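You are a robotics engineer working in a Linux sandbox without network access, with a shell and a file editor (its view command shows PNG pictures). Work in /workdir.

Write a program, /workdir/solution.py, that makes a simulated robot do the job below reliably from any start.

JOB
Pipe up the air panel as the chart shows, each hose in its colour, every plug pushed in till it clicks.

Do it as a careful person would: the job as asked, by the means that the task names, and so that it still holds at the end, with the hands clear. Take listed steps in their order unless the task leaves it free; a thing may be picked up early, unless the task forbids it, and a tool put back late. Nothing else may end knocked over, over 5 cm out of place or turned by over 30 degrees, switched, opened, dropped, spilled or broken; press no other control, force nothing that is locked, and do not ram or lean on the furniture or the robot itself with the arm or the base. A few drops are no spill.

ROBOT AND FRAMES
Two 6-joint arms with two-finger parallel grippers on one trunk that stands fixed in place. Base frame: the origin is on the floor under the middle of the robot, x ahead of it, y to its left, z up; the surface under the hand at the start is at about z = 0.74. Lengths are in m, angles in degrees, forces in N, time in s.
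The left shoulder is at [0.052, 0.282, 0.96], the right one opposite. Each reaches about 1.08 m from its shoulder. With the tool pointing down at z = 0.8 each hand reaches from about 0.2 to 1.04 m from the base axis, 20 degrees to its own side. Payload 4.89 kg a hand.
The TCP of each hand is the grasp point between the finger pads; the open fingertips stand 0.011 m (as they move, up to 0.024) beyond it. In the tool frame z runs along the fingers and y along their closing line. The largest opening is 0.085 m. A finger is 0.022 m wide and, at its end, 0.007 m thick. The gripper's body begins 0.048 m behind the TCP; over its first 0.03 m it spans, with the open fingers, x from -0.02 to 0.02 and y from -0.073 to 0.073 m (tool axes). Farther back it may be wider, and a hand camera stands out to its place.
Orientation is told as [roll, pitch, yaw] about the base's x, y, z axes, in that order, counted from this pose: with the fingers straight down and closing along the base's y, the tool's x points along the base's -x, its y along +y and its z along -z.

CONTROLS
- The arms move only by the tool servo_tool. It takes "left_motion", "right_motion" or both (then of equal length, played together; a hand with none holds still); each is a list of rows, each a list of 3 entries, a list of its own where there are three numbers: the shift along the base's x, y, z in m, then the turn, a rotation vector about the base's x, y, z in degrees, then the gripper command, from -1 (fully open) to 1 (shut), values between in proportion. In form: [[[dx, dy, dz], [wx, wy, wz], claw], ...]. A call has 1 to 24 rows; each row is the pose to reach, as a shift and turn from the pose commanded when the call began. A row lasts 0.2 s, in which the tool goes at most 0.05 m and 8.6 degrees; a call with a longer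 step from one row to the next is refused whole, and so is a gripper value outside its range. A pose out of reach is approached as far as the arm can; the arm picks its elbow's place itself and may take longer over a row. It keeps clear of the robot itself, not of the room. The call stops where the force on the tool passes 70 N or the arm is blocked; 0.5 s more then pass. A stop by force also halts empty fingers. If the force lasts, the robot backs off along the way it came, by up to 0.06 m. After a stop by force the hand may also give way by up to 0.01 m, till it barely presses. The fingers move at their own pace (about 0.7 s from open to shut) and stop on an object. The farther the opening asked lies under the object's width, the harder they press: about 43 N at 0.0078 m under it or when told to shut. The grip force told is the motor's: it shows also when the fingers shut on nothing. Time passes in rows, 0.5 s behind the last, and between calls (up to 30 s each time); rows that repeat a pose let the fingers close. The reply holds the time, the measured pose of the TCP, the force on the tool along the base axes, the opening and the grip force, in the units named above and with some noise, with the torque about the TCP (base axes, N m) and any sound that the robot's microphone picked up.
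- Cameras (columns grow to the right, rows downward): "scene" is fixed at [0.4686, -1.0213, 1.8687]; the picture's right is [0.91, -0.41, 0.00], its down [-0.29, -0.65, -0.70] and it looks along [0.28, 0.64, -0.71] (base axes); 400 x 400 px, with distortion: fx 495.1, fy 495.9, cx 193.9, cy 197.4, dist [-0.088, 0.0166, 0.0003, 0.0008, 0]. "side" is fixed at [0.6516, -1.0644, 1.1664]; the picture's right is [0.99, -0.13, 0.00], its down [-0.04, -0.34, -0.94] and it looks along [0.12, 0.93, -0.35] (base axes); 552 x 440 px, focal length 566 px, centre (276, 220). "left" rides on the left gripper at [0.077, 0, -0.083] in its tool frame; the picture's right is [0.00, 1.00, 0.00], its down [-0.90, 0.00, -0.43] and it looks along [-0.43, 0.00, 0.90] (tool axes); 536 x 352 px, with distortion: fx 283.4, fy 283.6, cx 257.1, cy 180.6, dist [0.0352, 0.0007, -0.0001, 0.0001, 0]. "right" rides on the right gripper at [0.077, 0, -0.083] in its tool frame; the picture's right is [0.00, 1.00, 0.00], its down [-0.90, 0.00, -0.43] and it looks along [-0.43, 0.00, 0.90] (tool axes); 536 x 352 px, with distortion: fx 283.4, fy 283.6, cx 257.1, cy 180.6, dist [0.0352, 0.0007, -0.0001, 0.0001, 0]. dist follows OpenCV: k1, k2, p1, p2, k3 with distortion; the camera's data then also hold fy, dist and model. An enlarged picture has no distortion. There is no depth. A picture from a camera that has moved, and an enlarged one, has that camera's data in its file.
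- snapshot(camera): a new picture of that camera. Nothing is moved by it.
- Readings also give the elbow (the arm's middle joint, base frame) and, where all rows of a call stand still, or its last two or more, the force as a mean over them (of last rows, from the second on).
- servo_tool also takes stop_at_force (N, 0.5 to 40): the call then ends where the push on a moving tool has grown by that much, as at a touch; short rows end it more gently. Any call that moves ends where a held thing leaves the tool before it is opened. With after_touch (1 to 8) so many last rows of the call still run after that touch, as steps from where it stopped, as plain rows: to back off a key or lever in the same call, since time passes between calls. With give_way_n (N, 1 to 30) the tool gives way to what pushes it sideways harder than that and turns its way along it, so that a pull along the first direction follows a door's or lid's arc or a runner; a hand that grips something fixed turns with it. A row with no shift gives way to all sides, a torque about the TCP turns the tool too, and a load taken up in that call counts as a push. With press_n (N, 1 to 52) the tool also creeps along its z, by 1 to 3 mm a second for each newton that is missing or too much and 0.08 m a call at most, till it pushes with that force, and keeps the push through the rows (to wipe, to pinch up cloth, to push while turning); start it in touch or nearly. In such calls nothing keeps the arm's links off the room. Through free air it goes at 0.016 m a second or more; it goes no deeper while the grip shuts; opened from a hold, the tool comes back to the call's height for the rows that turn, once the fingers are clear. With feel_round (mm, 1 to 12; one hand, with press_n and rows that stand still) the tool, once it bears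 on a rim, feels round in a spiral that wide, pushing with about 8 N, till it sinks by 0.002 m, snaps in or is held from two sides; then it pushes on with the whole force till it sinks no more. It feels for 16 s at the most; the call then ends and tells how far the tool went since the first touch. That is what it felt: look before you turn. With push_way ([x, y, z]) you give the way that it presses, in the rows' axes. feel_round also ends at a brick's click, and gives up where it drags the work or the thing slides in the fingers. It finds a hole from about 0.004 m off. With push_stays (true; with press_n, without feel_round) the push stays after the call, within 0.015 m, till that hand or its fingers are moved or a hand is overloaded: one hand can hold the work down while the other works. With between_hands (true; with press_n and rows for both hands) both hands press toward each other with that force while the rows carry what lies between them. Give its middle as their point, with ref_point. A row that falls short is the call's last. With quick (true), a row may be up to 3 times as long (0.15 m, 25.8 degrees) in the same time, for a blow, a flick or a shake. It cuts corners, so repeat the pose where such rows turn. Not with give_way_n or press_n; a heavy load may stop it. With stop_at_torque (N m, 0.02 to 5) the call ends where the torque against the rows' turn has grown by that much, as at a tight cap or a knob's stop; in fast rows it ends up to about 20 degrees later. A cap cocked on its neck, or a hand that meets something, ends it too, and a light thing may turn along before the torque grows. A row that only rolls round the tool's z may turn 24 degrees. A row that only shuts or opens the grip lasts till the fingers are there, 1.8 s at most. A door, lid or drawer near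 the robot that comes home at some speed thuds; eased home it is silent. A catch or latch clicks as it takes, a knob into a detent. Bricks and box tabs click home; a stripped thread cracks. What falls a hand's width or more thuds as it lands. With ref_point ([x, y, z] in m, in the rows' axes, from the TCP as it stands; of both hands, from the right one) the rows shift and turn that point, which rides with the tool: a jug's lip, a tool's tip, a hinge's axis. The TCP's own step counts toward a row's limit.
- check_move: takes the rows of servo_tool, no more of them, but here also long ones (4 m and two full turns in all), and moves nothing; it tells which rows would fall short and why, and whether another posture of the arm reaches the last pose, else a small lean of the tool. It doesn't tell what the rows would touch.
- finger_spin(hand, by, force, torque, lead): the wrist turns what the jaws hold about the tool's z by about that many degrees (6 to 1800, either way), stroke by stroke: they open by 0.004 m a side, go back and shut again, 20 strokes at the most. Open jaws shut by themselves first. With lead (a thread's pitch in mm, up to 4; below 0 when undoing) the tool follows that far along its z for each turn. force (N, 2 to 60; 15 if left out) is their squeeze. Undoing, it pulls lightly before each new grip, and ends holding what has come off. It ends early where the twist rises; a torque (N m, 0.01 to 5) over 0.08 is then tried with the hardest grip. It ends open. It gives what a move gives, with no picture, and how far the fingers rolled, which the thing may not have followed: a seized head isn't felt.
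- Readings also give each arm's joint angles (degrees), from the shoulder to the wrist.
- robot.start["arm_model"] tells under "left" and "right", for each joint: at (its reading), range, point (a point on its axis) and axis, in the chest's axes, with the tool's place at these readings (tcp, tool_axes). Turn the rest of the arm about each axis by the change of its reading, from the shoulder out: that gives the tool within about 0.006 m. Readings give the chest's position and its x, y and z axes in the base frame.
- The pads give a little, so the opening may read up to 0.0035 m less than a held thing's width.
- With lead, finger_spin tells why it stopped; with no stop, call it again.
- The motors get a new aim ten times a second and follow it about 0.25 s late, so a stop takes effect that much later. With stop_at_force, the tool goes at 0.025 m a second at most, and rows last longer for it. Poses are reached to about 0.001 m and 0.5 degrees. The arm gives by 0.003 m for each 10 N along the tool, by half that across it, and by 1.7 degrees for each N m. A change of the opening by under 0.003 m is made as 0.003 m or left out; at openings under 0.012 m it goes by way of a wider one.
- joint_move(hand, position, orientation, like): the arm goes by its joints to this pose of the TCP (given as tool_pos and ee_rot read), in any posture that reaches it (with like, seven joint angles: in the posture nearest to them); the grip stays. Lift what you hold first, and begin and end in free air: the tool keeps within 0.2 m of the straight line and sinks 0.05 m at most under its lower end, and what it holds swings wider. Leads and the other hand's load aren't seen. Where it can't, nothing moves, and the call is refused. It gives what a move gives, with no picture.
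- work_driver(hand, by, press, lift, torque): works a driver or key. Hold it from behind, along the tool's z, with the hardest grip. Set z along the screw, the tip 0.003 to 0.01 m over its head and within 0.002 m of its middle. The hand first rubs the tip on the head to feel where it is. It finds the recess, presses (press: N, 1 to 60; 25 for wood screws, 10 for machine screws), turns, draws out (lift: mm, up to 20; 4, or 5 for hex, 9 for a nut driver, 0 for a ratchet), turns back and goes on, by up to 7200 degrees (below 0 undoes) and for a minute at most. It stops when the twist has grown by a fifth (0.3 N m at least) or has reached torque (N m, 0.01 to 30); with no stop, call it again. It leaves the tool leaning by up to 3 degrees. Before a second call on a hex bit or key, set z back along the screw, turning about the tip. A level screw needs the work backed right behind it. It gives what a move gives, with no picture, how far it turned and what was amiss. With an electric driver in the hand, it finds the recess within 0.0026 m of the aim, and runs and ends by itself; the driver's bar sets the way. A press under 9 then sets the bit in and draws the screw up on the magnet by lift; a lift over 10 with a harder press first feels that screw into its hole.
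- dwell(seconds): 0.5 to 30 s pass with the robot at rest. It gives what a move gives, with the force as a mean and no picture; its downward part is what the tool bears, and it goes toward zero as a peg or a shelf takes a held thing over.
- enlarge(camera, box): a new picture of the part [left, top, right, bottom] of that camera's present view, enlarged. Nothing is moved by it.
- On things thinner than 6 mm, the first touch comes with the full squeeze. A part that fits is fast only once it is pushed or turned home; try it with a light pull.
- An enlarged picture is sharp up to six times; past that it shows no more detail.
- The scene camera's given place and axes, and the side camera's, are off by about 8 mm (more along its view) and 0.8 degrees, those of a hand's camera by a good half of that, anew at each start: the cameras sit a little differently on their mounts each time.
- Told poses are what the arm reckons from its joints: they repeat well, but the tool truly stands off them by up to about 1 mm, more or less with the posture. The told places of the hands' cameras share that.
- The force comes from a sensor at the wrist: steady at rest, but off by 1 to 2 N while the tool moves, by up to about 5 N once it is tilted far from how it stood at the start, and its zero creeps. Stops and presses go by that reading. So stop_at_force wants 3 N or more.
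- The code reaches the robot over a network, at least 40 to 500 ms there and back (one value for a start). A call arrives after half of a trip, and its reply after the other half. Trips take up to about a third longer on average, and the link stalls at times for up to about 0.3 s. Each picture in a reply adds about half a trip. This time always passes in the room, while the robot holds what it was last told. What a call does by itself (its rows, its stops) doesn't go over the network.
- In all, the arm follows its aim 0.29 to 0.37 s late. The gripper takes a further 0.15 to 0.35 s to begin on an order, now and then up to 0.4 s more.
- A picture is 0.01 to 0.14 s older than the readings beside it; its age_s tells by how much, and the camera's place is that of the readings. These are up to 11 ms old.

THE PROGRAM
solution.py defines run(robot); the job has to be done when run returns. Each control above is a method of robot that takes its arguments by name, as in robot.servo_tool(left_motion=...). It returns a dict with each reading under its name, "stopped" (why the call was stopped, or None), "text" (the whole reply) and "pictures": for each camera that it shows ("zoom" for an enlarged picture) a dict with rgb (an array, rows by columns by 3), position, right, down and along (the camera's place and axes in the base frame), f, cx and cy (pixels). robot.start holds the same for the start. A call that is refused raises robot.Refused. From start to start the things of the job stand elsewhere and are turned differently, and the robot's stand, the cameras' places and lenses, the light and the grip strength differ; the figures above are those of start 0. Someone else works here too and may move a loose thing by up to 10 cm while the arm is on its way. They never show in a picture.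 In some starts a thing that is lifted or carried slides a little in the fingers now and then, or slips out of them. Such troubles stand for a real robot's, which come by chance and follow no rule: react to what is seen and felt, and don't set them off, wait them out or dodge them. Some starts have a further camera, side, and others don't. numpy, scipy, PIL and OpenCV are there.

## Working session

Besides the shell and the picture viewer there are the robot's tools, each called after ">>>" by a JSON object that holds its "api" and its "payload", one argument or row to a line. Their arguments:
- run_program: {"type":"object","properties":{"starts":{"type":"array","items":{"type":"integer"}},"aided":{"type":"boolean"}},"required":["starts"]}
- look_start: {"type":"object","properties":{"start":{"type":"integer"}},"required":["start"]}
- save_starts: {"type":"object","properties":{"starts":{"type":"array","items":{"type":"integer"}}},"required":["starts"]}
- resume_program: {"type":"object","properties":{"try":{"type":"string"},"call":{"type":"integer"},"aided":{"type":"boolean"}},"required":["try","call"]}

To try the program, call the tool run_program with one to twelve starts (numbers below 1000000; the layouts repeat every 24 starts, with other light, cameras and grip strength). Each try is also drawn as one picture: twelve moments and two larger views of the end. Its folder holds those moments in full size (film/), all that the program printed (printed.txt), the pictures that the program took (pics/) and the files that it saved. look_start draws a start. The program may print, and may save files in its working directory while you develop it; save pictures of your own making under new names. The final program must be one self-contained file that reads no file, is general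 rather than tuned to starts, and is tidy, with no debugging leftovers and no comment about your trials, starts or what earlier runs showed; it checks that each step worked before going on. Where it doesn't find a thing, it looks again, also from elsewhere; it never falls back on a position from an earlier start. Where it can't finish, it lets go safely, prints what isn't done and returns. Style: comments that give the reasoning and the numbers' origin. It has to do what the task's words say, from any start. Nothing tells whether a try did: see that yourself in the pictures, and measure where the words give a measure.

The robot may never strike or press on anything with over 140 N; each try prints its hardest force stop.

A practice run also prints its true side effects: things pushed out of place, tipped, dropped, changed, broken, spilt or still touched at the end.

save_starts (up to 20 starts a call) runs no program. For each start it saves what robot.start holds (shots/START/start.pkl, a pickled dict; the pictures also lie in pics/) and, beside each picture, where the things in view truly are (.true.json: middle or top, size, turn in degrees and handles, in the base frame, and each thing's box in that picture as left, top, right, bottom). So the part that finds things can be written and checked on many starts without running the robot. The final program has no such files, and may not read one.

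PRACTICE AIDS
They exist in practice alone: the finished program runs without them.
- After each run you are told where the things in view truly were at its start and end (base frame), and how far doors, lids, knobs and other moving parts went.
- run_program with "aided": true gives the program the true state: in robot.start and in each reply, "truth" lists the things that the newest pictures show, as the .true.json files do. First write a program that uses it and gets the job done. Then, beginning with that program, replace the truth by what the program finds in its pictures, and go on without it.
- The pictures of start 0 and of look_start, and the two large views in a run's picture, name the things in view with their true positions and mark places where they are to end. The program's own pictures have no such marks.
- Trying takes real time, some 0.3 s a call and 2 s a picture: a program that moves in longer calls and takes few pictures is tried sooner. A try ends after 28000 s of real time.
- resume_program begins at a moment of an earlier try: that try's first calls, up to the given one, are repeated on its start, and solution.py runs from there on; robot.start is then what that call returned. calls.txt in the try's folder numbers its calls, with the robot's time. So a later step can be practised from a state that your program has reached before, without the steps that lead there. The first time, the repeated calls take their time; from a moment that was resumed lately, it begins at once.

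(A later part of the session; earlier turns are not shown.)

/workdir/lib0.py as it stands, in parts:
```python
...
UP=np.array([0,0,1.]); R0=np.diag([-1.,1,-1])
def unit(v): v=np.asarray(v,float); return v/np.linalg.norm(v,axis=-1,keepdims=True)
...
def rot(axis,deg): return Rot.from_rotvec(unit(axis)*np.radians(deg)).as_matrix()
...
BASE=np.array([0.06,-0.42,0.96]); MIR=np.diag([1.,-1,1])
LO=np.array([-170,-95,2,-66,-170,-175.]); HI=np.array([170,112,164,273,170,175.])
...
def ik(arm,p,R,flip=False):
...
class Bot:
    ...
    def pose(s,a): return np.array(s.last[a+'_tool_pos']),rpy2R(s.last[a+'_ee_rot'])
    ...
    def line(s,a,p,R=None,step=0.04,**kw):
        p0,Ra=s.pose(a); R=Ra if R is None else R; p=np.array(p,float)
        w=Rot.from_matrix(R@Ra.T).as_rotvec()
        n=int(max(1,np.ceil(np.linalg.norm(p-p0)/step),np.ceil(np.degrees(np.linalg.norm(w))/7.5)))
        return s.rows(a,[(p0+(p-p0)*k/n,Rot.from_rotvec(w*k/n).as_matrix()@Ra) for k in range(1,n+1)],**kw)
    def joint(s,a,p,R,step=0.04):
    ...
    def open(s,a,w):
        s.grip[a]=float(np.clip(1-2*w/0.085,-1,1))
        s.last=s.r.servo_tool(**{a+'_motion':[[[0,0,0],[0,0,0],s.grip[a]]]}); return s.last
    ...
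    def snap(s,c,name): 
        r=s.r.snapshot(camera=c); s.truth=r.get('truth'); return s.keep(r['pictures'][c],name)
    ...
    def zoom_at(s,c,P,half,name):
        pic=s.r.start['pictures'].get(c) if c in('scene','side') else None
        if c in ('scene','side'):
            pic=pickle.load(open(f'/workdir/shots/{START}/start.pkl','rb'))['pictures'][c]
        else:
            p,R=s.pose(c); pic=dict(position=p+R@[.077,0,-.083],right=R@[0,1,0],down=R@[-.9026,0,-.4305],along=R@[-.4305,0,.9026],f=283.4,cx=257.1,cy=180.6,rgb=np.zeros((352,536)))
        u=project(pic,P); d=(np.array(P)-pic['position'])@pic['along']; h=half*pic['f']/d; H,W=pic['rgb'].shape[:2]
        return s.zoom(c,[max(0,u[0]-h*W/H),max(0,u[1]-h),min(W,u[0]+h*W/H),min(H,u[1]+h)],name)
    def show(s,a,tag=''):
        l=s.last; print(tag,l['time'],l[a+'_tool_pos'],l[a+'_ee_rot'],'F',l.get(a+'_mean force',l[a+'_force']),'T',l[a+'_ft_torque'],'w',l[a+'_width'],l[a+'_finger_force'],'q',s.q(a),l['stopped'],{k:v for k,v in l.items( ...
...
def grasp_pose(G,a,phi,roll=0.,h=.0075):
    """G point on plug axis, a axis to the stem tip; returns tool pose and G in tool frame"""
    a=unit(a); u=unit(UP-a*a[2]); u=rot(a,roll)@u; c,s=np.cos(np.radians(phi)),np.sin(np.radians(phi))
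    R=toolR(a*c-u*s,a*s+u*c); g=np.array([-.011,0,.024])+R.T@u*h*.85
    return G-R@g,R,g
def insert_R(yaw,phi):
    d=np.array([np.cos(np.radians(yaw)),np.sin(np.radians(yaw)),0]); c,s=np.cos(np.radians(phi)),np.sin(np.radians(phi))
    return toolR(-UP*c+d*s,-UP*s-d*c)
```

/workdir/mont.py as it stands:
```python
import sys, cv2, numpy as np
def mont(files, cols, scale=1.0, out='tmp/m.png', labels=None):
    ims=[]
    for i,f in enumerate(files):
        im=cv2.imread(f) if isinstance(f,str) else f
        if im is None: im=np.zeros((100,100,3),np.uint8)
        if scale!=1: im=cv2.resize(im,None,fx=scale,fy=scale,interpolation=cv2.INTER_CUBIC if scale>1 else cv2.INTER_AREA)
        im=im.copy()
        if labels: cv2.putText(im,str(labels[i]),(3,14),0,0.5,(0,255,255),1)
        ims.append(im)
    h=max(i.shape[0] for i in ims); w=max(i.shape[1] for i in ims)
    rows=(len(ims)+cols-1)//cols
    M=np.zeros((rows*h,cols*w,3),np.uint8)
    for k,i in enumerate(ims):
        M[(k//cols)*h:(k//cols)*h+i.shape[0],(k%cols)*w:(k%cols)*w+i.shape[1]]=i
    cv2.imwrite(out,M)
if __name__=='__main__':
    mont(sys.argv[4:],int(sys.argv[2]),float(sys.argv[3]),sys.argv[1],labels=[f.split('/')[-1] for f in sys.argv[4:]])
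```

View /workdir/tmp/a.png

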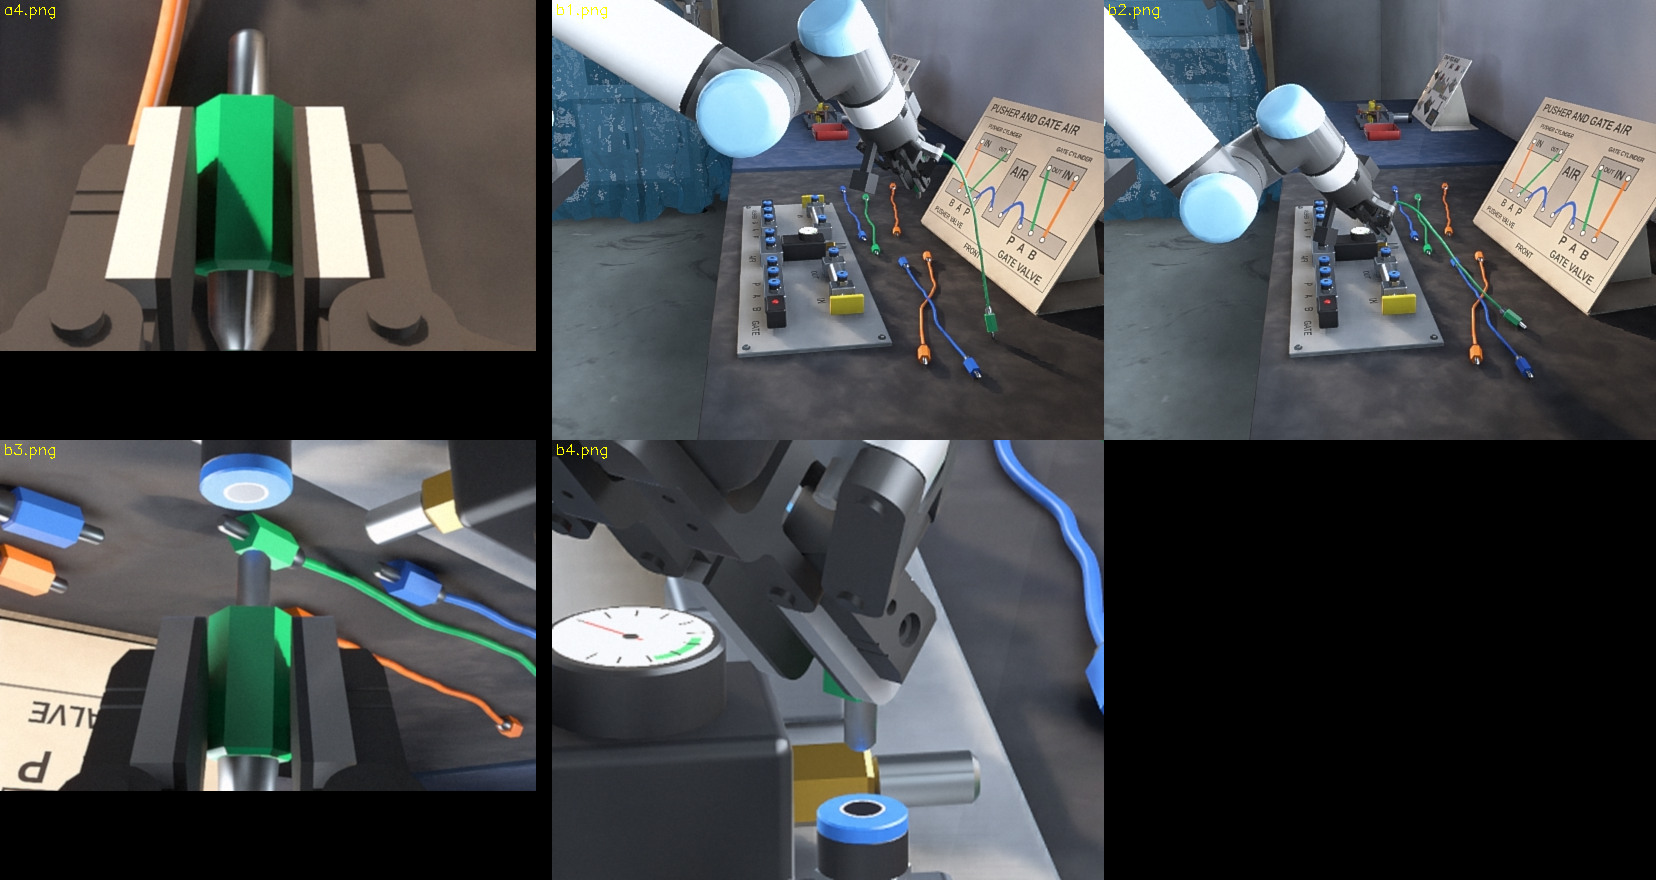

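```bash
cd /workdir; cat > e.py <<'EOF'
def run(robot):
    b=Bot(robot); a='right'
    p,R=b.pose(a); port=np.array([.7697,-.1841,.794])
    def mv(d,**kw):
        b.last=robot.servo_tool(right_motion=[[d,[0,0,0],1]]*3,**kw); b.show(a)
    mv([0,-.0005,-.009])
    for i in range(14):
        mv([0,0,-.0015])
        if b.last['right_force'][2]>35: break
    b.zoom_at(a,port+UP*.01,.03,'b3'); b.zoom_at('side',port+UP*.01,.04,'b4'); print([t for t in b.truth if 'green plug' in t['name']][2:])
    for i in range(5):
        mv([0,0,.0015])
        if b.last['right_force'][2]<-8: break
    b.open(a,.024); b.show(a); p,R=b.pose(a); b.line(a,p-R[:,2]*.03);b.zoom_at(a,port+UP*.01,.03,'b5'); b.line(a,p-R[:,2]*.15); b.snap('side','b6');b.snap(a,'b7'); print([t for t in b.truth if 'green' in t['name']][3:])
EOF
cat lib0.py e.py > solution.py
```

```text
(no output)
```

>>> {"api": "resume_program", "payload": {
  "try": "006_start0",
  "call": 13,
  "aided": true
}}

```text
start 0: the program ran to its end; ended at 60 s after 28 calls; force stops 0; side effects: none; picture: runs/007_start0/film.png
truly, at the start (base frame, m): blue air hose middle [0.857, 0.149, 0.743]; blue plug middle [0.852, -0.018, 0.746], turned -173.0 degrees; blue plug middle [0.862, 0.317, 0.746], turned -173.0 degrees; green air hose middle [0.886, 0.074, 0.743]; green plug middle [0.864, -0.092, 0.746], turned 180.0 degrees; green plug middle [0.908, 0.241, 0.746], turned 179.0 degrees; orange air hose middle [0.961, 0.16, 0.743]; orange plug middle [0.925, -0.005, 0.746], turned 178.0 degrees; orange plug middle [0.996, 0.324, 0.746], turned 177.0 degrees; blue air hose middle [0.904, -0.317, 0.744]; blue plug middle [0.902, -0.149, 0.746], turned -155.0 degrees; blue plug middle [0.907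, -0.485, 0.746], turned 176.0 degrees; green air hose middle [0.95, -0.377, 0.743]; green plug middle [0.954, -0.209, 0.746], turned 179.0 degrees; green plug middle [0.947, -0.545, 0.746], turned 179.0 degrees; orange air hose middle [0.905, -0.29, 0.743]
truly, at the end (base frame, m): blue air hose middle [0.857, 0.149, 0.743]; blue plug middle [0.852, -0.018, 0.746], turned -173.0 degrees; blue plug middle [0.862, 0.317, 0.746], turned -173.0 degrees; green air hose middle [0.886, 0.074, 0.743]; green plug middle [0.864, -0.092, 0.746], turned 180.0 degrees; green plug middle [0.908, 0.241, 0.746], turned 179.0 degrees; orange air hose middle [0.961, 0.16, 0.743]; orange plug middle [0.925, -0.005, 0.746], turned 178.0 degrees; orange plug middle [0.996, 0.324, 0.746], turned 177.0 degrees; blue air hose middle [0.904, -0.317, 0.744]; blue plug middle [0.902, -0.149, 0.746], turned -155.0 degrees; blue plug middle [0.907, -0.485, 0.746], turned 176.0 degrees; green air hose middle [0.851, -0.251, 0.813]; green plug middle [0.77, -0.185, 0.8], turned 44.0 degrees; green plug middle [0.938, -0.369, 0.747], turned -143.0 degrees; orange air hose middle [0.905, -0.29, 0.743]
258] [-0.3, -42.3, 45.0] F [0.09, -2.59, 11.83] T [-0.13, 0.12, -0.04] w 0.0149 43.2 q [ -2.7  40.8 106.4 178.9  60.4 -39. ] None {}
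 41.5 [0.7565, -0.1989, 0.8251] [-0.3, -42.4, 45.0] F [-0.19, -2.49, 14.06] T [-0.05, 0.05, -0.04] w 0.0149 42.6 q [ -2.7  40.9 106.5 179.2  60.3 -39. ] None {}
 43.0 [0.7565, -0.1989, 0.8249] [-0.4, -42.5, 45.1] F [-0.18, -2.39, 15.1] T [-0.05, 0.03, -0.06] w 0.0149 42.9 q [ -2.7  41.  106.5 179.3  60.3 -39. ] None {}
 44.5 [0.7566, -0.1987, 0.8207] [-0.3, -42.4, 45.0] F [0.57, -2.28, 12.36] T [-0.09, 0.03, -0.06] w 0.0149 43.1 q [ -2.7  41.4 106.4 179.6  60.4 -38.9] None {'heard': 'snap'}
 46.0 [0.7566, -0.1987, 0.8207] [-0.3, -42.5, 45.0] F [0.11, -2.51, 13.79] T [-0.07, 0.01, -0.05] w 0.0149 42.7 q [ -2.7  41.5 106.5 179.8  60.3 -38.9] None {}
[{'name': 'green plug', 'centre': [0.77, -0.185, 0.8], 'size': [0.013, 0.015, 0.036], 'yaw': 44.0, 'tilt': 1, 'foot_top_z': [0.782, 0.818]}, {'name': 'green plug', 'centre': [0.937, -0.368, 0.747], 'size': [0.013, 0.015, 0.036], 'yaw': -145.0, 'tilt': 84, 'foot_top_z': [0.735, 0.759]}]
 48.5 [0.7567, -0.1988, 0.8207] [-0.2, -42.4, 45.0] F [-1.93, -1.79, 12.58] T [-0.08, 0.08, -0.02] w 0.0149 42.5 q [ -2.7  41.4 106.4 179.4  60.2 -39. ] None {}
 50.0 [0.7567, -0.1986, 0.8207] [-0.3, -42.2, 44.9] F [0.85, -2.27, 8.36] T [-0.12, 0.04, -0.04] w 0.0149 42.8 q [ -2.7  41.4 106.4 179.4  60.5 -38.9] None {}
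 51.4 [0.7567, -0.1986, 0.8208] [-0.2, -42.1, 44.9] F [1.24, -2.49, 6.23] T [-0.13, 0.05, -0.05] w 0.0149 42.7 q [ -2.6  41.3 106.4 179.3  60.5 -38.9] None {}
 52.9 [0.7568, -0.1985, 0.8209] [-0.2, -41.9, 44.8] F [1.96, -2.52, 2.37] T [-0.23, 0.11, -0.07] w 0.0149 43.1 q [ -2.6  41.2 106.3 178.9  60.7 -38.9] None {}
 54.4 [0.7568, -0.1985, 0.8209] [-0.1, -41.8, 44.8] F [2.35, -2.73, 0.22] T [-0.24, 0.1, -0.08] w 0.0149 42.5 q [ -2.5  41.2 106.3 178.7  60.8 -38.9] None {}
 55.9 [0.756, -0.1972, 0.8219] [0.1, -42.2, 45.1] F [0.94, -0.71, 1.19] T [-0.1, 0.19, -0.01] w 0.0243 0.1 q [ -2.7  41.2 106.3 178.8  60.1 -39.2] None {}
[{'name': 'green air hose', 'centre': [0.851, -0.251, 0.813], 'corners': [[0.773, -0.183, 0.845], [0.771, -0.185, 0.826], [0.924, -0.347, 0.752], [0.924, -0.347, 0.752]], 'top_z': 0.861}, {'name': 'green plug', 'centre': [0.77, -0.185, 0.8], 'size': [0.013, 0.015, 0.036], 'yaw': 44.0, 'tilt': 1, 'foot_top_z': [0.782, 0.818]}, {'name': 'green plug', 'centre': [0.938, -0.369, 0.747], 'size': [0.013, 0.015, 0.036], 'yaw': -143.0, 'tilt': 79, 'foot_top_z': [0.735, 0.76]}]
```

```bash
cd /workdir/runs/007*; head -12 printed.txt | cut -c1-250; tail -3 calls.txt; python3 ../../mont.py ../../tmp/a.png 3 1 b?.png
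```

```text
 25.0 [0.7566, -0.1973, 0.8355] [0.2, -41.8, 44.7] F [0.62, 0.23, 1.47] T [-0.15, 0.2, -0.03] w 0.0151 42.7 q [ -2.5  39.5 106.2 176.9  60.5 -38.9] None {}
 26.5 [0.7564, -0.1975, 0.8341] [0.2, -41.9, 44.7] F [0.56, 0.3, 1.49] T [-0.15, 0.2, -0.02] w 0.0151 42.5 q [ -2.5  39.7 106.2 177.1  60.5 -38.9] None {}
 27.9 [0.7566, -0.1974, 0.8329] [0.2, -41.8, 44.7] F [0.78, 0.21, 1.59] T [-0.13, 0.27, 0.03] w 0.0151 43.2 q [ -2.5  39.8 106.2 177.2  60.5 -38.9] None {}
 29.5 [0.7566, -0.1977, 0.8322] [0.1, -42.0, 44.8] F [0.48, -0.62, 4.19] T [-0.11, 0.21, 0.02] w 0.0151 43.0 q [ -2.6  39.9 106.2 177.5  60.5 -38.9] None {}
 31.0 [0.7566, -0.1977, 0.8322] [0.1, -41.9, 44.8] F [-0.89, -1.88, 5.82] T [-0.15, 0.22, -0.01] w 0.0151 43.2 q [ -2.6  39.9 106.2 177.4  60.5 -39. ] None {}
 32.5 [0.7567, -0.1989, 0.83] [-0.2, -42.0, 44.8] F [0.72, -2.24, 5.28] T [-0.19, 0.09, -0.08] w 0.0149 42.6 q [ -2.6  40.2 106.3 177.9  60.6 -38.9] None {}
 34.0 [0.7566, -0.1989, 0.8295] [-0.2, -42.0, 44.9] F [1.11, -2.67, 6.4] T [-0.13, 0.06, -0.06] w 0.0149 43.2 q [ -2.6  40.3 106.3 178.1  60.6 -38.9] None {}
 35.5 [0.7566, -0.1988, 0.8275] [-0.2, -42.0, 44.8] F [1.41, -2.66, 6.3] T [-0.2, 0.14, -0.05] w 0.0149 43.0 q [ -2.6  40.5 106.3 178.3  60.7 -38.9] None {}
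 37.0 [0.7566, -0.1987, 0.8268] [-0.2, -42.1, 44.9] F [1.02, -2.75, 8.06] T [-0.15, 0.1, -0.05] w 0.0149 42.6 q [ -2.6  40.6 106.4 178.5  60.6 -38.9] None {}
 38.5 [0.7566, -0.1987, 0.8266] [-0.3, -42.2, 44.9] F [0.91, -2.64, 9.0] T [-0.15, 0.14, -0.03] w 0.0149 43.1 q [ -2.6  40.7 106.4 178.6  60.5 -38.9] None {}
 40.0 [0.7565, -0.1985, 0.8258] [-0.3, -42.3, 45.0] F [0.09, -2.59, 11.83] T [-0.13, 0.12, -0.04] w 0.0149 43.2 q [ -2.7  40.8 106.4 178.9  60.4 -39. ] None {}
 41.5 [0.7565, -0.1989, 0.8251] [-0.3, -42.4, 45.0] F [-0.19, -2.49, 14.06] T [-0.05, 0.05, -0.04] w 0.0149 42.6 q [ -2.7  40.9 106.5 179.2  60.3 -39. ] None {}
39 59.2 s servo_tool
40 59.4 s snapshot
41 59.7 s snapshot
```

View /workdir/tmp/a.png

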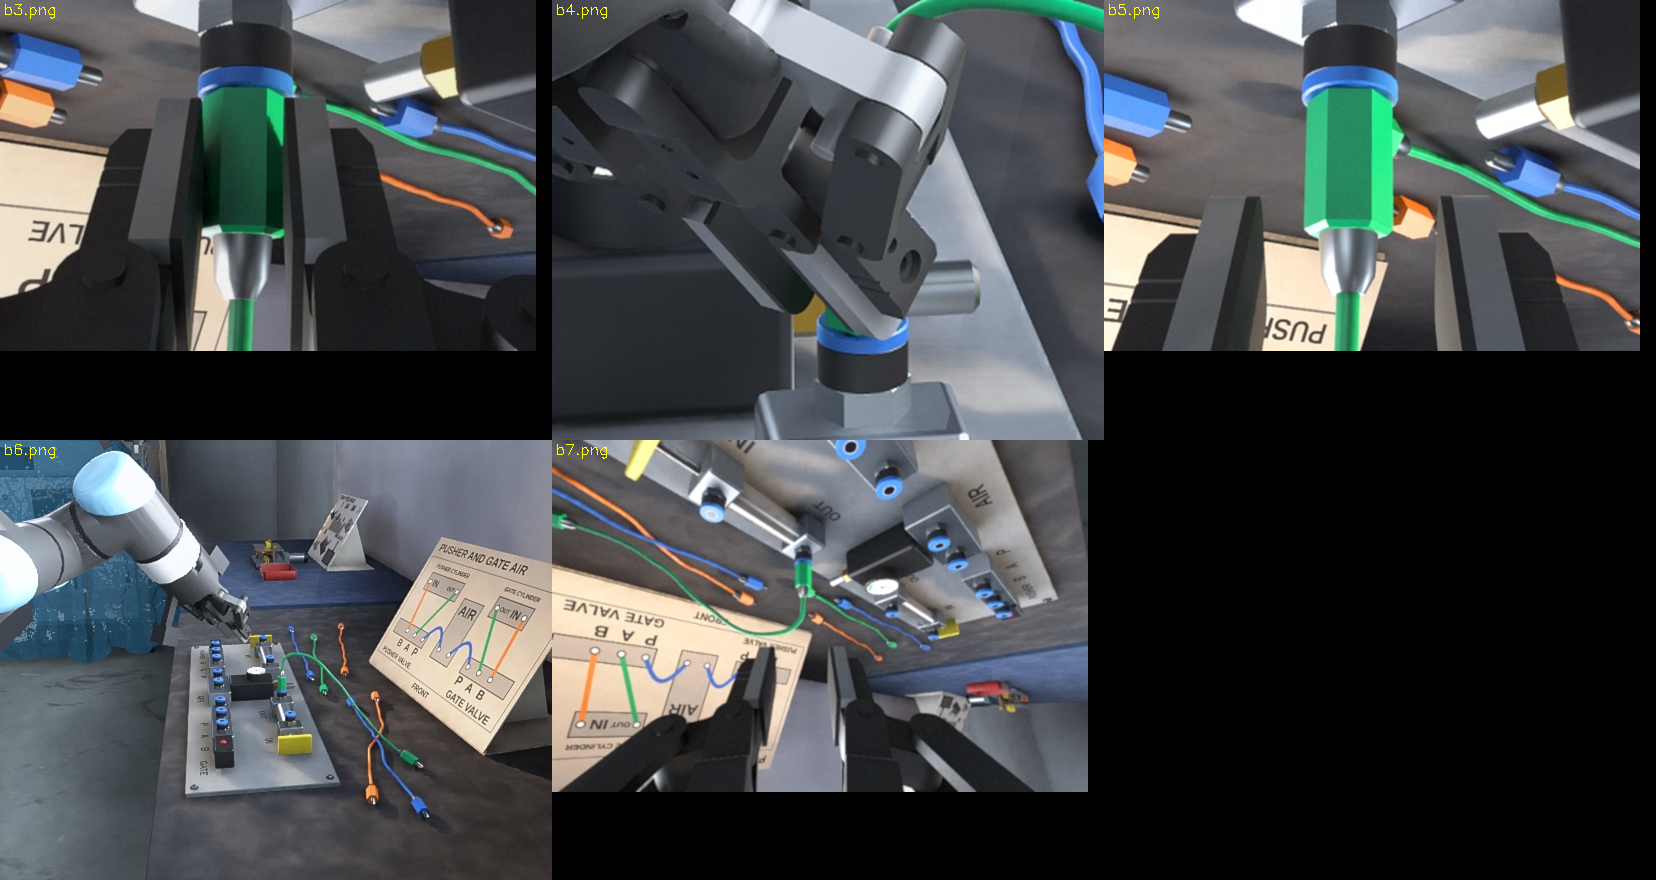

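```bash
cd /workdir; cat > truth.py <<'EOF'
import json,glob,numpy as np
def hoses(s):
    th=[]
    for f in sorted(glob.glob(f'/workdir/shots/{s}/pics/*.true.json')):
        T=json.load(open(f))['things']
        for t in T:
            if not any(u['name']==t['name'] and u['centre']==t['centre'] for u in th): th.append(t)
    H=[]
    for t in th:
        if 'hose' in t['name']:
            c=np.array(t['corners']); e=[c[c[:,1].argmax()],c[c[:,1].argmin()]]; col=t['name'].split()[0]; pl=[]
            for k in (0,1):
                cand=[np.array(p['centre']) for p in th if p['name']==col+' plug' and abs(np.linalg.norm(np.array(p['centre'])-e[k])-.026)<.004]
                d=(e[k]-e[1-k])/np.linalg.norm(e[k]-e[1-k]); cand.sort(key=lambda q:np.linalg.norm(q-e[k]-d*.026))
                if cand: d=cand[0]-e[k]; d[2]=0; d/=np.linalg.norm(d)
                pl.append((e[k]+d*.020,d))
            H.append((col,pl,np.array(t['centre']),t['top_z']))
    return H
EOF
cat > t2.py <<'EOF'
from lib0 import *
from truth import *
def ok(a,p,R):
    q=ik(a,p,R); return q is not None and q[2]>8 and (q>LO+3).all() and (q<HI-3).all()
tot=[0,0,0]
for s in range(24):
    out=[]
    for col,pl,c,tz in hoses(s):
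        st=''
        for P,d in pl:
            r=[a[0].upper() for a in ('left','right') if any(ok(a,*grasp_pose(P-d*.004,d,phi)[:2]) for phi in (38,45,52))]
            st+=''.join(r) or '-'
        dm=min(np.linalg.norm((pl[0][0]*t+pl[1][0]*(1-t)-B)[:2]) for t in np.linspace(0,1,11) for B in (BASE,MIR@BASE))
        out.append(f'{col[0]}:{st} {dm:.2f}'); tot[st.count('-')]+=1
    print(s,' | '.join(out))
print(tot)
EOF
python3 t2.py
```

```text
0 b:LL 0.81 | g:LL 0.87 | o:-- 0.94 | b:RR 0.85 | g:RR 0.89 | o:RR 0.79
1 b:LL 0.84 | g:-L 0.90 | o:-- 0.93 | b:RR 0.86 | g:-R 0.92 | o:RR 0.82
2 b:LL 0.83 | g:LL 0.77 | o:LL 0.91 | b:RR 0.81 | g:RR 0.87 | o:RR 0.79
3 b:LL 0.84 | g:-L 0.82 | o:-- 0.91 | b:RR 0.84 | g:RR 0.92 | o:-- 0.96
4 b:-L 0.87 | g:LL 0.86 | o:-- 0.96 | b:-R 0.92 | g:-- 0.91 | o:RR 0.89
5 b:LL 0.83 | g:LL 0.85 | o:-- 0.93 | b:-- 0.98 | g:-- 0.94 | o:RR 0.85
6 b:LL 0.85 | g:-- 0.88 | o:LL 0.87 | b:RR 0.87 | g:-- 0.98 | o:RR 0.83
7 b:-L 0.97 | g:LL 0.87 | o:-- 1.01 | b:RR 0.85 | g:-- 1.00 | o:RR 0.83
8 b:LL 0.86 | g:LL 0.86 | o:-- 0.95 | b:RR 0.89 | g:-- 0.98 | o:RR 0.86
9 b:-- 0.98 | g:-- 0.85 | o:-- 1.00 | b:-- 0.99 | g:RR 0.91 | o:RR 0.83
10 b:LL 0.81 | g:LL 0.82 | o:-- 0.94 | b:RR 0.84 | g:RR 0.86 | o:RR 0.76
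11 b:LL 0.81 | g:LL 0.80 | o:-- 0.91 | b:RR 0.83 | g:RR 0.85 | o:RR 0.80
12 b:LL 0.78 | g:-L 0.85 | o:LL 0.81 | b:RR 0.84 | g:-- 0.92 | o:RR 0.80
13 b:LL 0.84 | g:-L 0.87 | o:-- 0.94 | b:RR 0.83 | g:RR 0.86 | o:RR 0.77
14 b:L- 0.86 | g:LL 0.91 | o:-- 0.96 | b:RR 0.90 | g:-- 0.97 | o:RR 0.87
15 b:LL 0.76 | g:LL 0.80 | o:-- 0.93 | b:RR 0.85 | g:RR 0.81 | o:RR 0.78
16 b:LL 0.77 | g:-- 0.92 | o:LL 0.83 | b:RR 0.81 | g:RR 0.86 | o:RR 0.88
17 b:-- 0.88 | g:LL 0.85 | o:-L 0.90 | b:RR 0.88 | g:RR 0.81 | o:RR 0.85
18 b:LL 0.83 | g:-- 0.92 | o:-- 0.93 | b:RR 0.78 | g:RR 0.82 | o:-- 0.93
19 b:LL 0.80 | g:LRLR 0.81 | o:-L 0.89 | b:RR 0.73 | g:RR 0.89 | o:RR 0.85
20 b:LL 0.86 | g:LL 0.90 | o:-- 0.97 | b:RR 0.79 | g:-- 0.95 | o:RR 0.87
21 b:LL 0.84 | g:-L 0.89 | o:-- 1.00 | b:RR 0.88 | g:RR 0.85 | o:RR 0.80
22 b:LL 0.84 | g:LL 0.90 | o:-- 0.96 | b:RR 0.81 | g:-- 0.95 | o:-- 0.98
23 b:-- 0.88 | g:LL 0.85 | o:LL 0.82 | b:-R 0.88 | g:-R 0.85 | o:RR 0.88
[92, 14, 38]
```

```bash
cd /workdir; cat > e.py <<'EOF'
O=np.array([.665,-.099,.794])
def plugs(b,col):
    out=[]
    for h in b.truth:
        if h['name']==col+' air hose':
            for t in b.truth:
                if t['name']==col+' plug':
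                    c=np.array(t['centre']); e=np.array(h['corners']); d=np.linalg.norm(e-c,axis=1); k=np.argmin(abs(d-.026))
                    if abs(d[k]-.026)<.003: out.append((c,unit(c-e[k]),t['tilt']))
    return out
def pick(b,a,C,ax,phi,tag):
    p,R,g=grasp_pose(C-ax*.010,ax,phi); p[2]=max(p[2],.7405-(R@[-.011,0,.024])[2]); g=R.T@(C-ax*.01-p)
    b.open(a,.026)
    b.joint(a,p+UP*.07,R); b.line(a,p); b.snap('scene',tag+'0'); b.open(a,0); b.show(a,'pick'); b.zoom_at(a,C,.025,tag+'1')
    return p,R,g
def ins(b,a,port,Ri,g,tag):
    b.line(a,port+UP*.035-Ri@g,Ri); b.last=b.r.dwell(seconds=.5); b.zoom_at(a,port+UP*.02,.03,tag+'2'); p,R=b.pose(a)
    c=min((np.array(t['centre']) for t in b.truth if 'plug' in t['name']),key=lambda c:np.linalg.norm(c-p)); print('off',c-port,[t['tilt'] for t in b.truth if t['centre']==list(c)])
    e=port-c; e[2]=0
    b.line(a,p+e-UP*.004); p,R=b.pose(a)
    b.line(a,p-UP*.045,stop_at_force=24); b.show(a,'ins')
    b.open(a,.026); b.line(a,b.pose(a)[0]-R[:,2]*.12); b.snap('side',tag+'3')
def run(robot):
    b=Bot(robot); a='right'; b.line('left',[.5,.5,1.1])
    for col,C,ax,p1,p2,lay,y1,y2 in [('green',[.954,-.209,.7465],[0.017,1,0],[0,-.15,0],[.105,-.085,0],-75,-30,70),('blue',[.902,-.149,.7465],[0,1,0],[0,-.023,0],[0,-.107,0],-10,0,0),('orange',None,None,[0,-.193,0],[.105,-.18,0],-80,-20,90)]:
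        b.snap('side',col[0]+'s')
        if C is None: C,ax,_=min(plugs(b,col),key=lambda t:np.linalg.norm(t[0]-[.86,-.45,.74])); print(C,ax)
        p,R,g=pick(b,a,np.array(C),unit(ax),45,col[0]+'a')
        b.line(a,p+UP*.06); b.line(a,[.85,-.33,1.06])
        d=np.array([np.cos(np.radians(lay)),np.sin(np.radians(lay)),0]); Ri=insert_R(y1,45)
        b.joint(a,O+p1+d*.22+UP*.23-Ri@g,Ri); b.line(a,O+p1+d*.2+UP*.17-Ri@g); b.line(a,O+p1+UP*.06-Ri@g)
        ins(b,a,O+p1,Ri,g,col[0]+'a')
        C,ax,tl=min(plugs(b,col),key=lambda t:np.linalg.norm(t[0]-(O+p1+d*.25))); print(C,ax,tl)
        p,R=b.pose(a); b.line(a,p+UP*.1)
        pp,RR,_=grasp_pose(C,ax,50); q=ik(a,pp,RR); print(q)
        if abs(q[5])>172: ax=rot(UP,np.sign(q[5])*(abs(q[5])-172))@ax
        p,R,g=pick(b,a,C,ax,50,col[0]+'b')
        Ri=insert_R(y2,50); b.line(a,p+UP*.12-d*.06); b.joint(a,O+p2+UP*.12-Ri@g,Ri)
        ins(b,a,O+p2,Ri,g,col[0]+'b')
        b.line(a,b.pose(a)[0]+UP*.1); b.snap(a,col[0]+'z')
EOF
cat lib0.py e.py > solution.py
```

```text
(no output)
```

>>> {"api": "run_program", "payload": {
  "starts": [0],
  "aided": true
}}

```text
start 0: the program crashed; ended at 124 s after 81 calls; force stops 0; side effects: none; picture: runs/008_start0/film.png
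truly, at the start (base frame, m): blue air hose middle [0.857, 0.149, 0.743]; blue plug middle [0.852, -0.018, 0.746], turned -173.0 degrees; blue plug middle [0.862, 0.317, 0.746], turned -173.0 degrees; green air hose middle [0.886, 0.074, 0.743]; green plug middle [0.864, -0.092, 0.746], turned 180.0 degrees; green plug middle [0.908, 0.241, 0.746], turned 179.0 degrees; orange air hose middle [0.961, 0.16, 0.743]; orange plug middle [0.925, -0.005, 0.746], turned 178.0 degrees; orange plug middle [0.996, 0.324, 0.746], turned 177.0 degrees; blue air hose middle [0.904, -0.317, 0.744]; blue plug middle [0.902, -0.149, 0.746], turned -155.0 degrees; blue plug middle [0.907, -0.485, 0.746], turned 176.0 degrees; green air hose middle [0.95, -0.377, 0.743]; green plug middle [0.954, -0.209, 0.746], turned 179.0 degrees; green plug middle [0.947, -0.545, 0.746], turned 179.0 degrees; orange air hose middle [0.905, -0.29, 0.743]
truly, at the end (base frame, m): blue air hose middle [0.857, 0.149, 0.743]; blue plug middle [0.852, -0.018, 0.746], turned -173.0 degrees; blue plug middle [0.862, 0.317, 0.746], turned -173.0 degrees; green air hose middle [0.886, 0.074, 0.743]; green plug middle [0.864, -0.092, 0.746], turned 180.0 degrees; green plug middle [0.908, 0.241, 0.746], turned 179.0 degrees; orange air hose middle [0.961, 0.16, 0.743]; orange plug middle [0.925, -0.005, 0.746], turned 178.0 degrees; orange plug middle [0.996, 0.324, 0.746], turned 177.0 degrees; blue air hose middle [0.662, -0.182, 0.818]; blue plug middle [0.665, -0.123, 0.8], turned 0.0 degrees; blue plug middle [0.665, -0.207, 0.8], turned 121.0 degrees; green air hose middle [0.714, -0.186, 0.866]; green plug middle [0.665, -0.25, 0.8], turned -30.0 degrees; green plug middle [0.77, -0.185,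 0.8], turned -109.0 degrees; orange air hose middle [0.908, -0.288, 0.743]
d pose now lies on the row's line, as far along as the tool got {'heard': 'snap'}
pick 69.9 [0.9019, -0.1678, 0.7653] [0.1, 44.9, -89.7] F [0.67, 0.5, 0.38] T [-0.07, 0.07, 0.04] w 0.0149 42.4 q [ -3.6  66.7  51.5 114.4  45.2  84.6] None {}
off [0.    0.    0.025] [1]
STOP stopped in row 2 (right hand): the force on the tool changed by as much as was asked; the commanded pose now lies on the row's line, as far along as the tool got
ins 87.8 [0.6464, -0.1227, 0.8183] [-0.1, -45.6, -0.3] F [1.1, -1.4, 4.1] T [0.06, 0.17, 0.03] w 0.0149 43.2 q [ 20.6  40.4 118.  202.1 104.9  15. ] stopped in row 2 (right hand): the force on the tool changed by as much as was asked; the commanded pose now lies on the row's line, as far along as the tool got {'heard': 'snap'}
[ 0.897 -0.226  0.747] [ 0.99705449 -0.0766965   0.        ] 89
[   6.06609357   57.98919197   81.35560357  178.8722887    96.70459669
 -171.94661001]
pick 102.8 [0.8805, -0.2252, 0.7662] [-0.3, 40.1, 175.5] F [0.23, -0.66, 1.68] T [0.06, 0.21, 0.03] w 0.0149 43.2 q [   6.1   57.2   83.4  180.3   96.5 -171.9] None {}
off [1.00000000e-03 2.77555756e-17 2.50000000e-02] [1]
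STOP stopped in row 2 (right hand): the force on the tool changed by as much as was asked; the commanded pose now lies on the row's line, as far along as the tool got
ins 116.9 [0.6453, -0.2068, 0.8161] [0.4, -50.9, -0.5] F [2.8, -0.9, 2.2] T [0.01, 0.09, 0.0] w 0.0149 43.0 q [ 10.9  42.1 125.9 218.4  98.5   7.3] stopped in row 2 (right hand): the force on the tool changed by as much as was asked; the commanded pose now lies on the row's line, as far along as the tool got {'heard': 'snap'}
[ 0.925 -0.005  0.746] [-0.22485951 -0.9743912   0.        ]
Traceback (most recent call last):
  File "solution.py", line 142, in run
    p,R,g=pick(b,a,np.array(C),unit(ax),45,col[0]+'a')
          ~~~~^^^^^^^^^^^^^^^^^^^^^^^^^^^^^^^^^^^^^^^^
  File "solution.py", line 128, in pick
    b.joint(a,p+UP*.07,R); b.line(a,p); b.snap('scene',tag+'0'); b.open(a,0); b.show(a,'pick'); b.zoom_at(a,C,.025,tag+'1')
    ~~~~~~~^^^^^^^^^^^^^^
  File "solution.py", line 53, in joint
    p=np.array(p,float); q0=s.q(a); q1=ik(a,p,R); assert q1 is not None,'reach'
                                                         ^^^^^^^^^^^^^^
AssertionError: reach
```

```bash
cd /workdir/runs/008*; cat printed.txt | cut -c1-150; tail -1 calls.txt; python3 ../../mont.py ../../tmp/a.png 5 .72 g[ab]?.png gz.png bs.png b[ab]?.png bz.png os.png o[ab]?.png oz.png
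```

```text
pick 11.4 [0.9532, -0.2282, 0.7676] [-0.3, 45.2, -90.9] F [-2.99, 0.76, 7.21] T [-0.03, 0.28, 0.09] w 0.0151 43.1 q [ -7.3  74.8  33.2 101.1  45.3  80
off [ 0.002 -0.001  0.025] [2]
STOP stopped in row 2 (right hand): the force on the tool changed by as much as was asked; the commanded pose now lies on the row's line, as far along
ins 28.6 [0.6463, -0.2391, 0.8186] [0.0, -45.9, -30.4] F [1.3, -1.1, 1.5] T [0.05, 0.03, 0.03] w 0.0149 42.5 q [ 16.5  38.6 119.3 193.1 121.6  36.6] s
[ 0.74  -0.491  0.746] [ 0. -1.  0.] 90
[ -3.58841536  48.33550847  90.97391314 142.31572962 129.9058056
 -94.68004171]
pick 42.7 [0.7397, -0.4741, 0.7656] [-0.3, 39.9, 89.6] F [-0.25, -0.18, -0.64] T [-0.07, -0.03, 0.06] w 0.0149 43.3 q [ -2.8  48.2  90.8 141.3 129.8 -
off [ 0.    -0.001  0.025] [1]
STOP stopped in row 2 (right hand): the force on the tool changed by as much as was asked; the commanded pose now lies on the row's line, as far along
ins 54.5 [0.7636, -0.2028, 0.8163] [-0.1, -50.8, 70.4] F [0.9, 1.0, 2.4] T [-0.1, 0.14, 0.02] w 0.0149 42.9 q [ -8.4  44.7  99.2 157.4  40.6 -72.4] st
pick 69.9 [0.9019, -0.1678, 0.7653] [0.1, 44.9, -89.7] F [0.67, 0.5, 0.38] T [-0.07, 0.07, 0.04] w 0.0149 42.4 q [ -3.6  66.7  51.5 114.4  45.2  84.6]
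off [0.    0.    0.025] [1]
STOP stopped in row 2 (right hand): the force on the tool changed by as much as was asked; the commanded pose now lies on the row's line, as far along
ins 87.8 [0.6464, -0.1227, 0.8183] [-0.1, -45.6, -0.3] F [1.1, -1.4, 4.1] T [0.06, 0.17, 0.03] w 0.0149 43.2 q [ 20.6  40.4 118.  202.1 104.9  15. ] s
[ 0.897 -0.226  0.747] [ 0.99705449 -0.0766965   0.        ] 89
[   6.06609357   57.98919197   81.35560357  178.8722887    96.70459669
 -171.94661001]
pick 102.8 [0.8805, -0.2252, 0.7662] [-0.3, 40.1, 175.5] F [0.23, -0.66, 1.68] T [0.06, 0.21, 0.03] w 0.0149 43.2 q [   6.1   57.2   83.4  180.3   96.
off [1.00000000e-03 2.77555756e-17 2.50000000e-02] [1]
STOP stopped in row 2 (right hand): the force on the tool changed by as much as was asked; the commanded pose now lies on the row's line, as far along
ins 116.9 [0.6453, -0.2068, 0.8161] [0.4, -50.9, -0.5] F [2.8, -0.9, 2.2] T [0.01, 0.09, 0.0] w 0.0149 43.0 q [ 10.9  42.1 125.9 218.4  98.5   7.3] st
[ 0.925 -0.005  0.746] [-0.22485951 -0.9743912   0.        ]
Traceback (most recent call last):
  File "solution.py", line 142, in run
    p,R,g=pick(b,a,np.array(C),unit(ax),45,col[0]+'a')
          ~~~~^^^^^^^^^^^^^^^^^^^^^^^^^^^^^^^^^^^^^^^^
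  File "solution.py", line 128, in pick
    b.joint(a,p+UP*.07,R); b.line(a,p); b.snap('scene',tag+'0'); b.open(a,0); b.show(a,'pick'); b.zoom_at(a,C,.025,tag+'1')
    ~~~~~~~^^^^^^^^^^^^^^
  File "solution.py", line 53, in joint
    p=np.array(p,float); q0=s.q(a); q1=ik(a,p,R); assert q1 is not None,'reach'
                                                         ^^^^^^^^^^^^^^
AssertionError: reach
81 123.5 s servo_tool[ WARN:0@0.109] global loadsave.cpp:275 findDecoder imread_('o[ab]?.png'): can't open/read file: check file path/integrity
[ WARN:0@0.109] global loadsave.cpp:275 findDecoder imread_('oz.png'): can't open/read file: check file path/integrity
```

View /workdir/tmp/a.png

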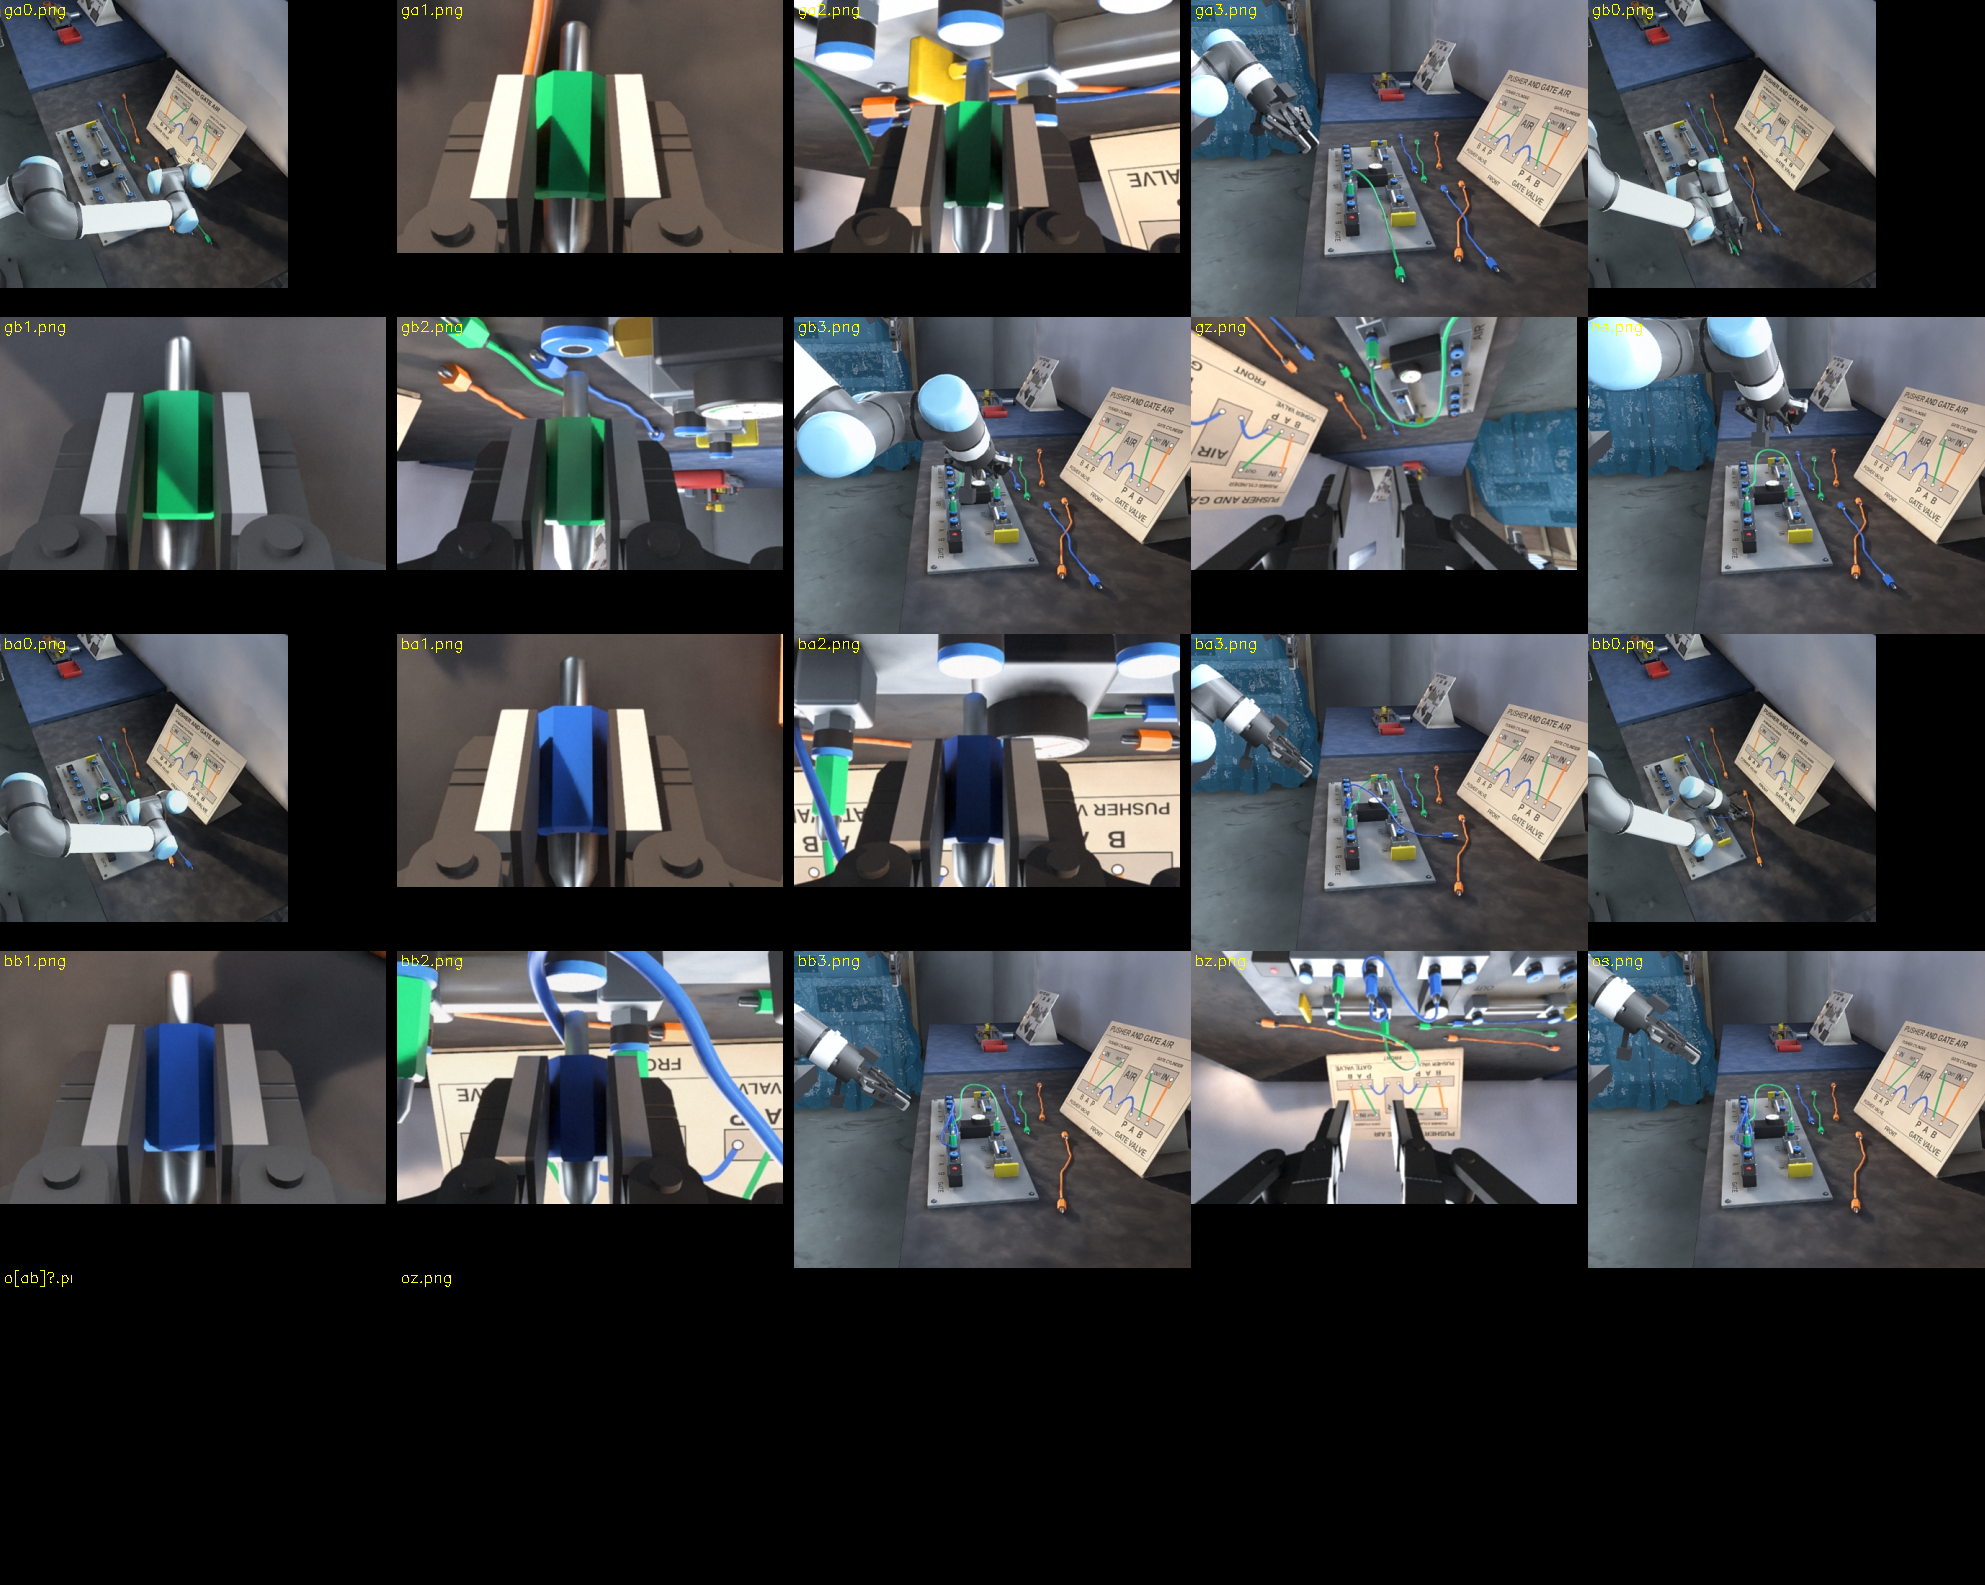

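```bash
cd /workdir/runs/008*; python3 -c "
import sys; sys.path.insert(0,'/workdir')
from mont import *
ims=[cv2.imread(f)[130:400,150:450] for f in ['ga3.png','bs.png','ba3.png','bb3.png']]+[cv2.imread('bz.png')[0:270,100:400],cv2.imread('bb0.png')[130:400,30:330]]
mont(ims,3,2,'/workdir/tmp/a.png')"; cat calls.txt | tr '\n' ';' | sed 's/servo_tool/S/g'
```

```text
1 2.4 s S;2 2.6 s snapshot;3 4.5 s S;4 8.2 s S;5 9.4 s S;6 9.7 s snapshot;7 11.4 s S;8 11.6 s enlarge;9 13.0 s S;10 15.3 s S;11 19.2 s S;12 20.6 s S;13 22.6 s S;14 23.7 s S;15 24.9 s dwell;16 25.2 s enlarge;17 26.4 s S;18 28.6 s S;19 30.1 s S;20 31.7 s S;21 31.9 s snapshot;22 33.6 s S;23 34.7 s S;24 39.4 s S;25 40.7 s S;26 40.9 s snapshot;27 42.7 s S;28 42.9 s enlarge;29 44.7 s S;30 48.3 s S;31 49.8 s S;32 51.0 s dwell;33 51.3 s enlarge;34 52.5 s S;35 54.5 s S;36 56.0 s S;37 57.5 s S;38 57.7 s snapshot;39 59.4 s S;40 59.5 s snapshot;41 59.9 s snapshot;42 61.2 s S;43 66.7 s S;44 68.0 s S;45 68.3 s snapshot;46 69.9 s S;47 70.1 s enlarge;48 71.5 s S;49 74.0 s S;50 78.4 s S;51 79.7 s S;52 81.8 s S;53 82.9 s S;54 84.1 s dwell;55 84.4 s enlarge;56 85.6 s S;57 87.8 s S;58 89.3 s S;59 91.0 s S;60 91.2 s snapshot;61 92.8 s S;62 94.0 s S;63 99.7 s S;64 101.0 s S;65 101.2 s snapshot;66 102.8 s S;67 103.0 s enlarge;68 104.8 s S;69 110.6 s S;70 112.1 s S;71 113.3 s dwell;72 113.5 s enlarge;73 114.7 s S;74 116.9 s S;75 118.4 s S;76 119.9 s S;77 120.1 s snapshot;78 121.8 s S;79 121.9 s snapshot;80 122.3 s snapshot;81 123.5 s S;
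```

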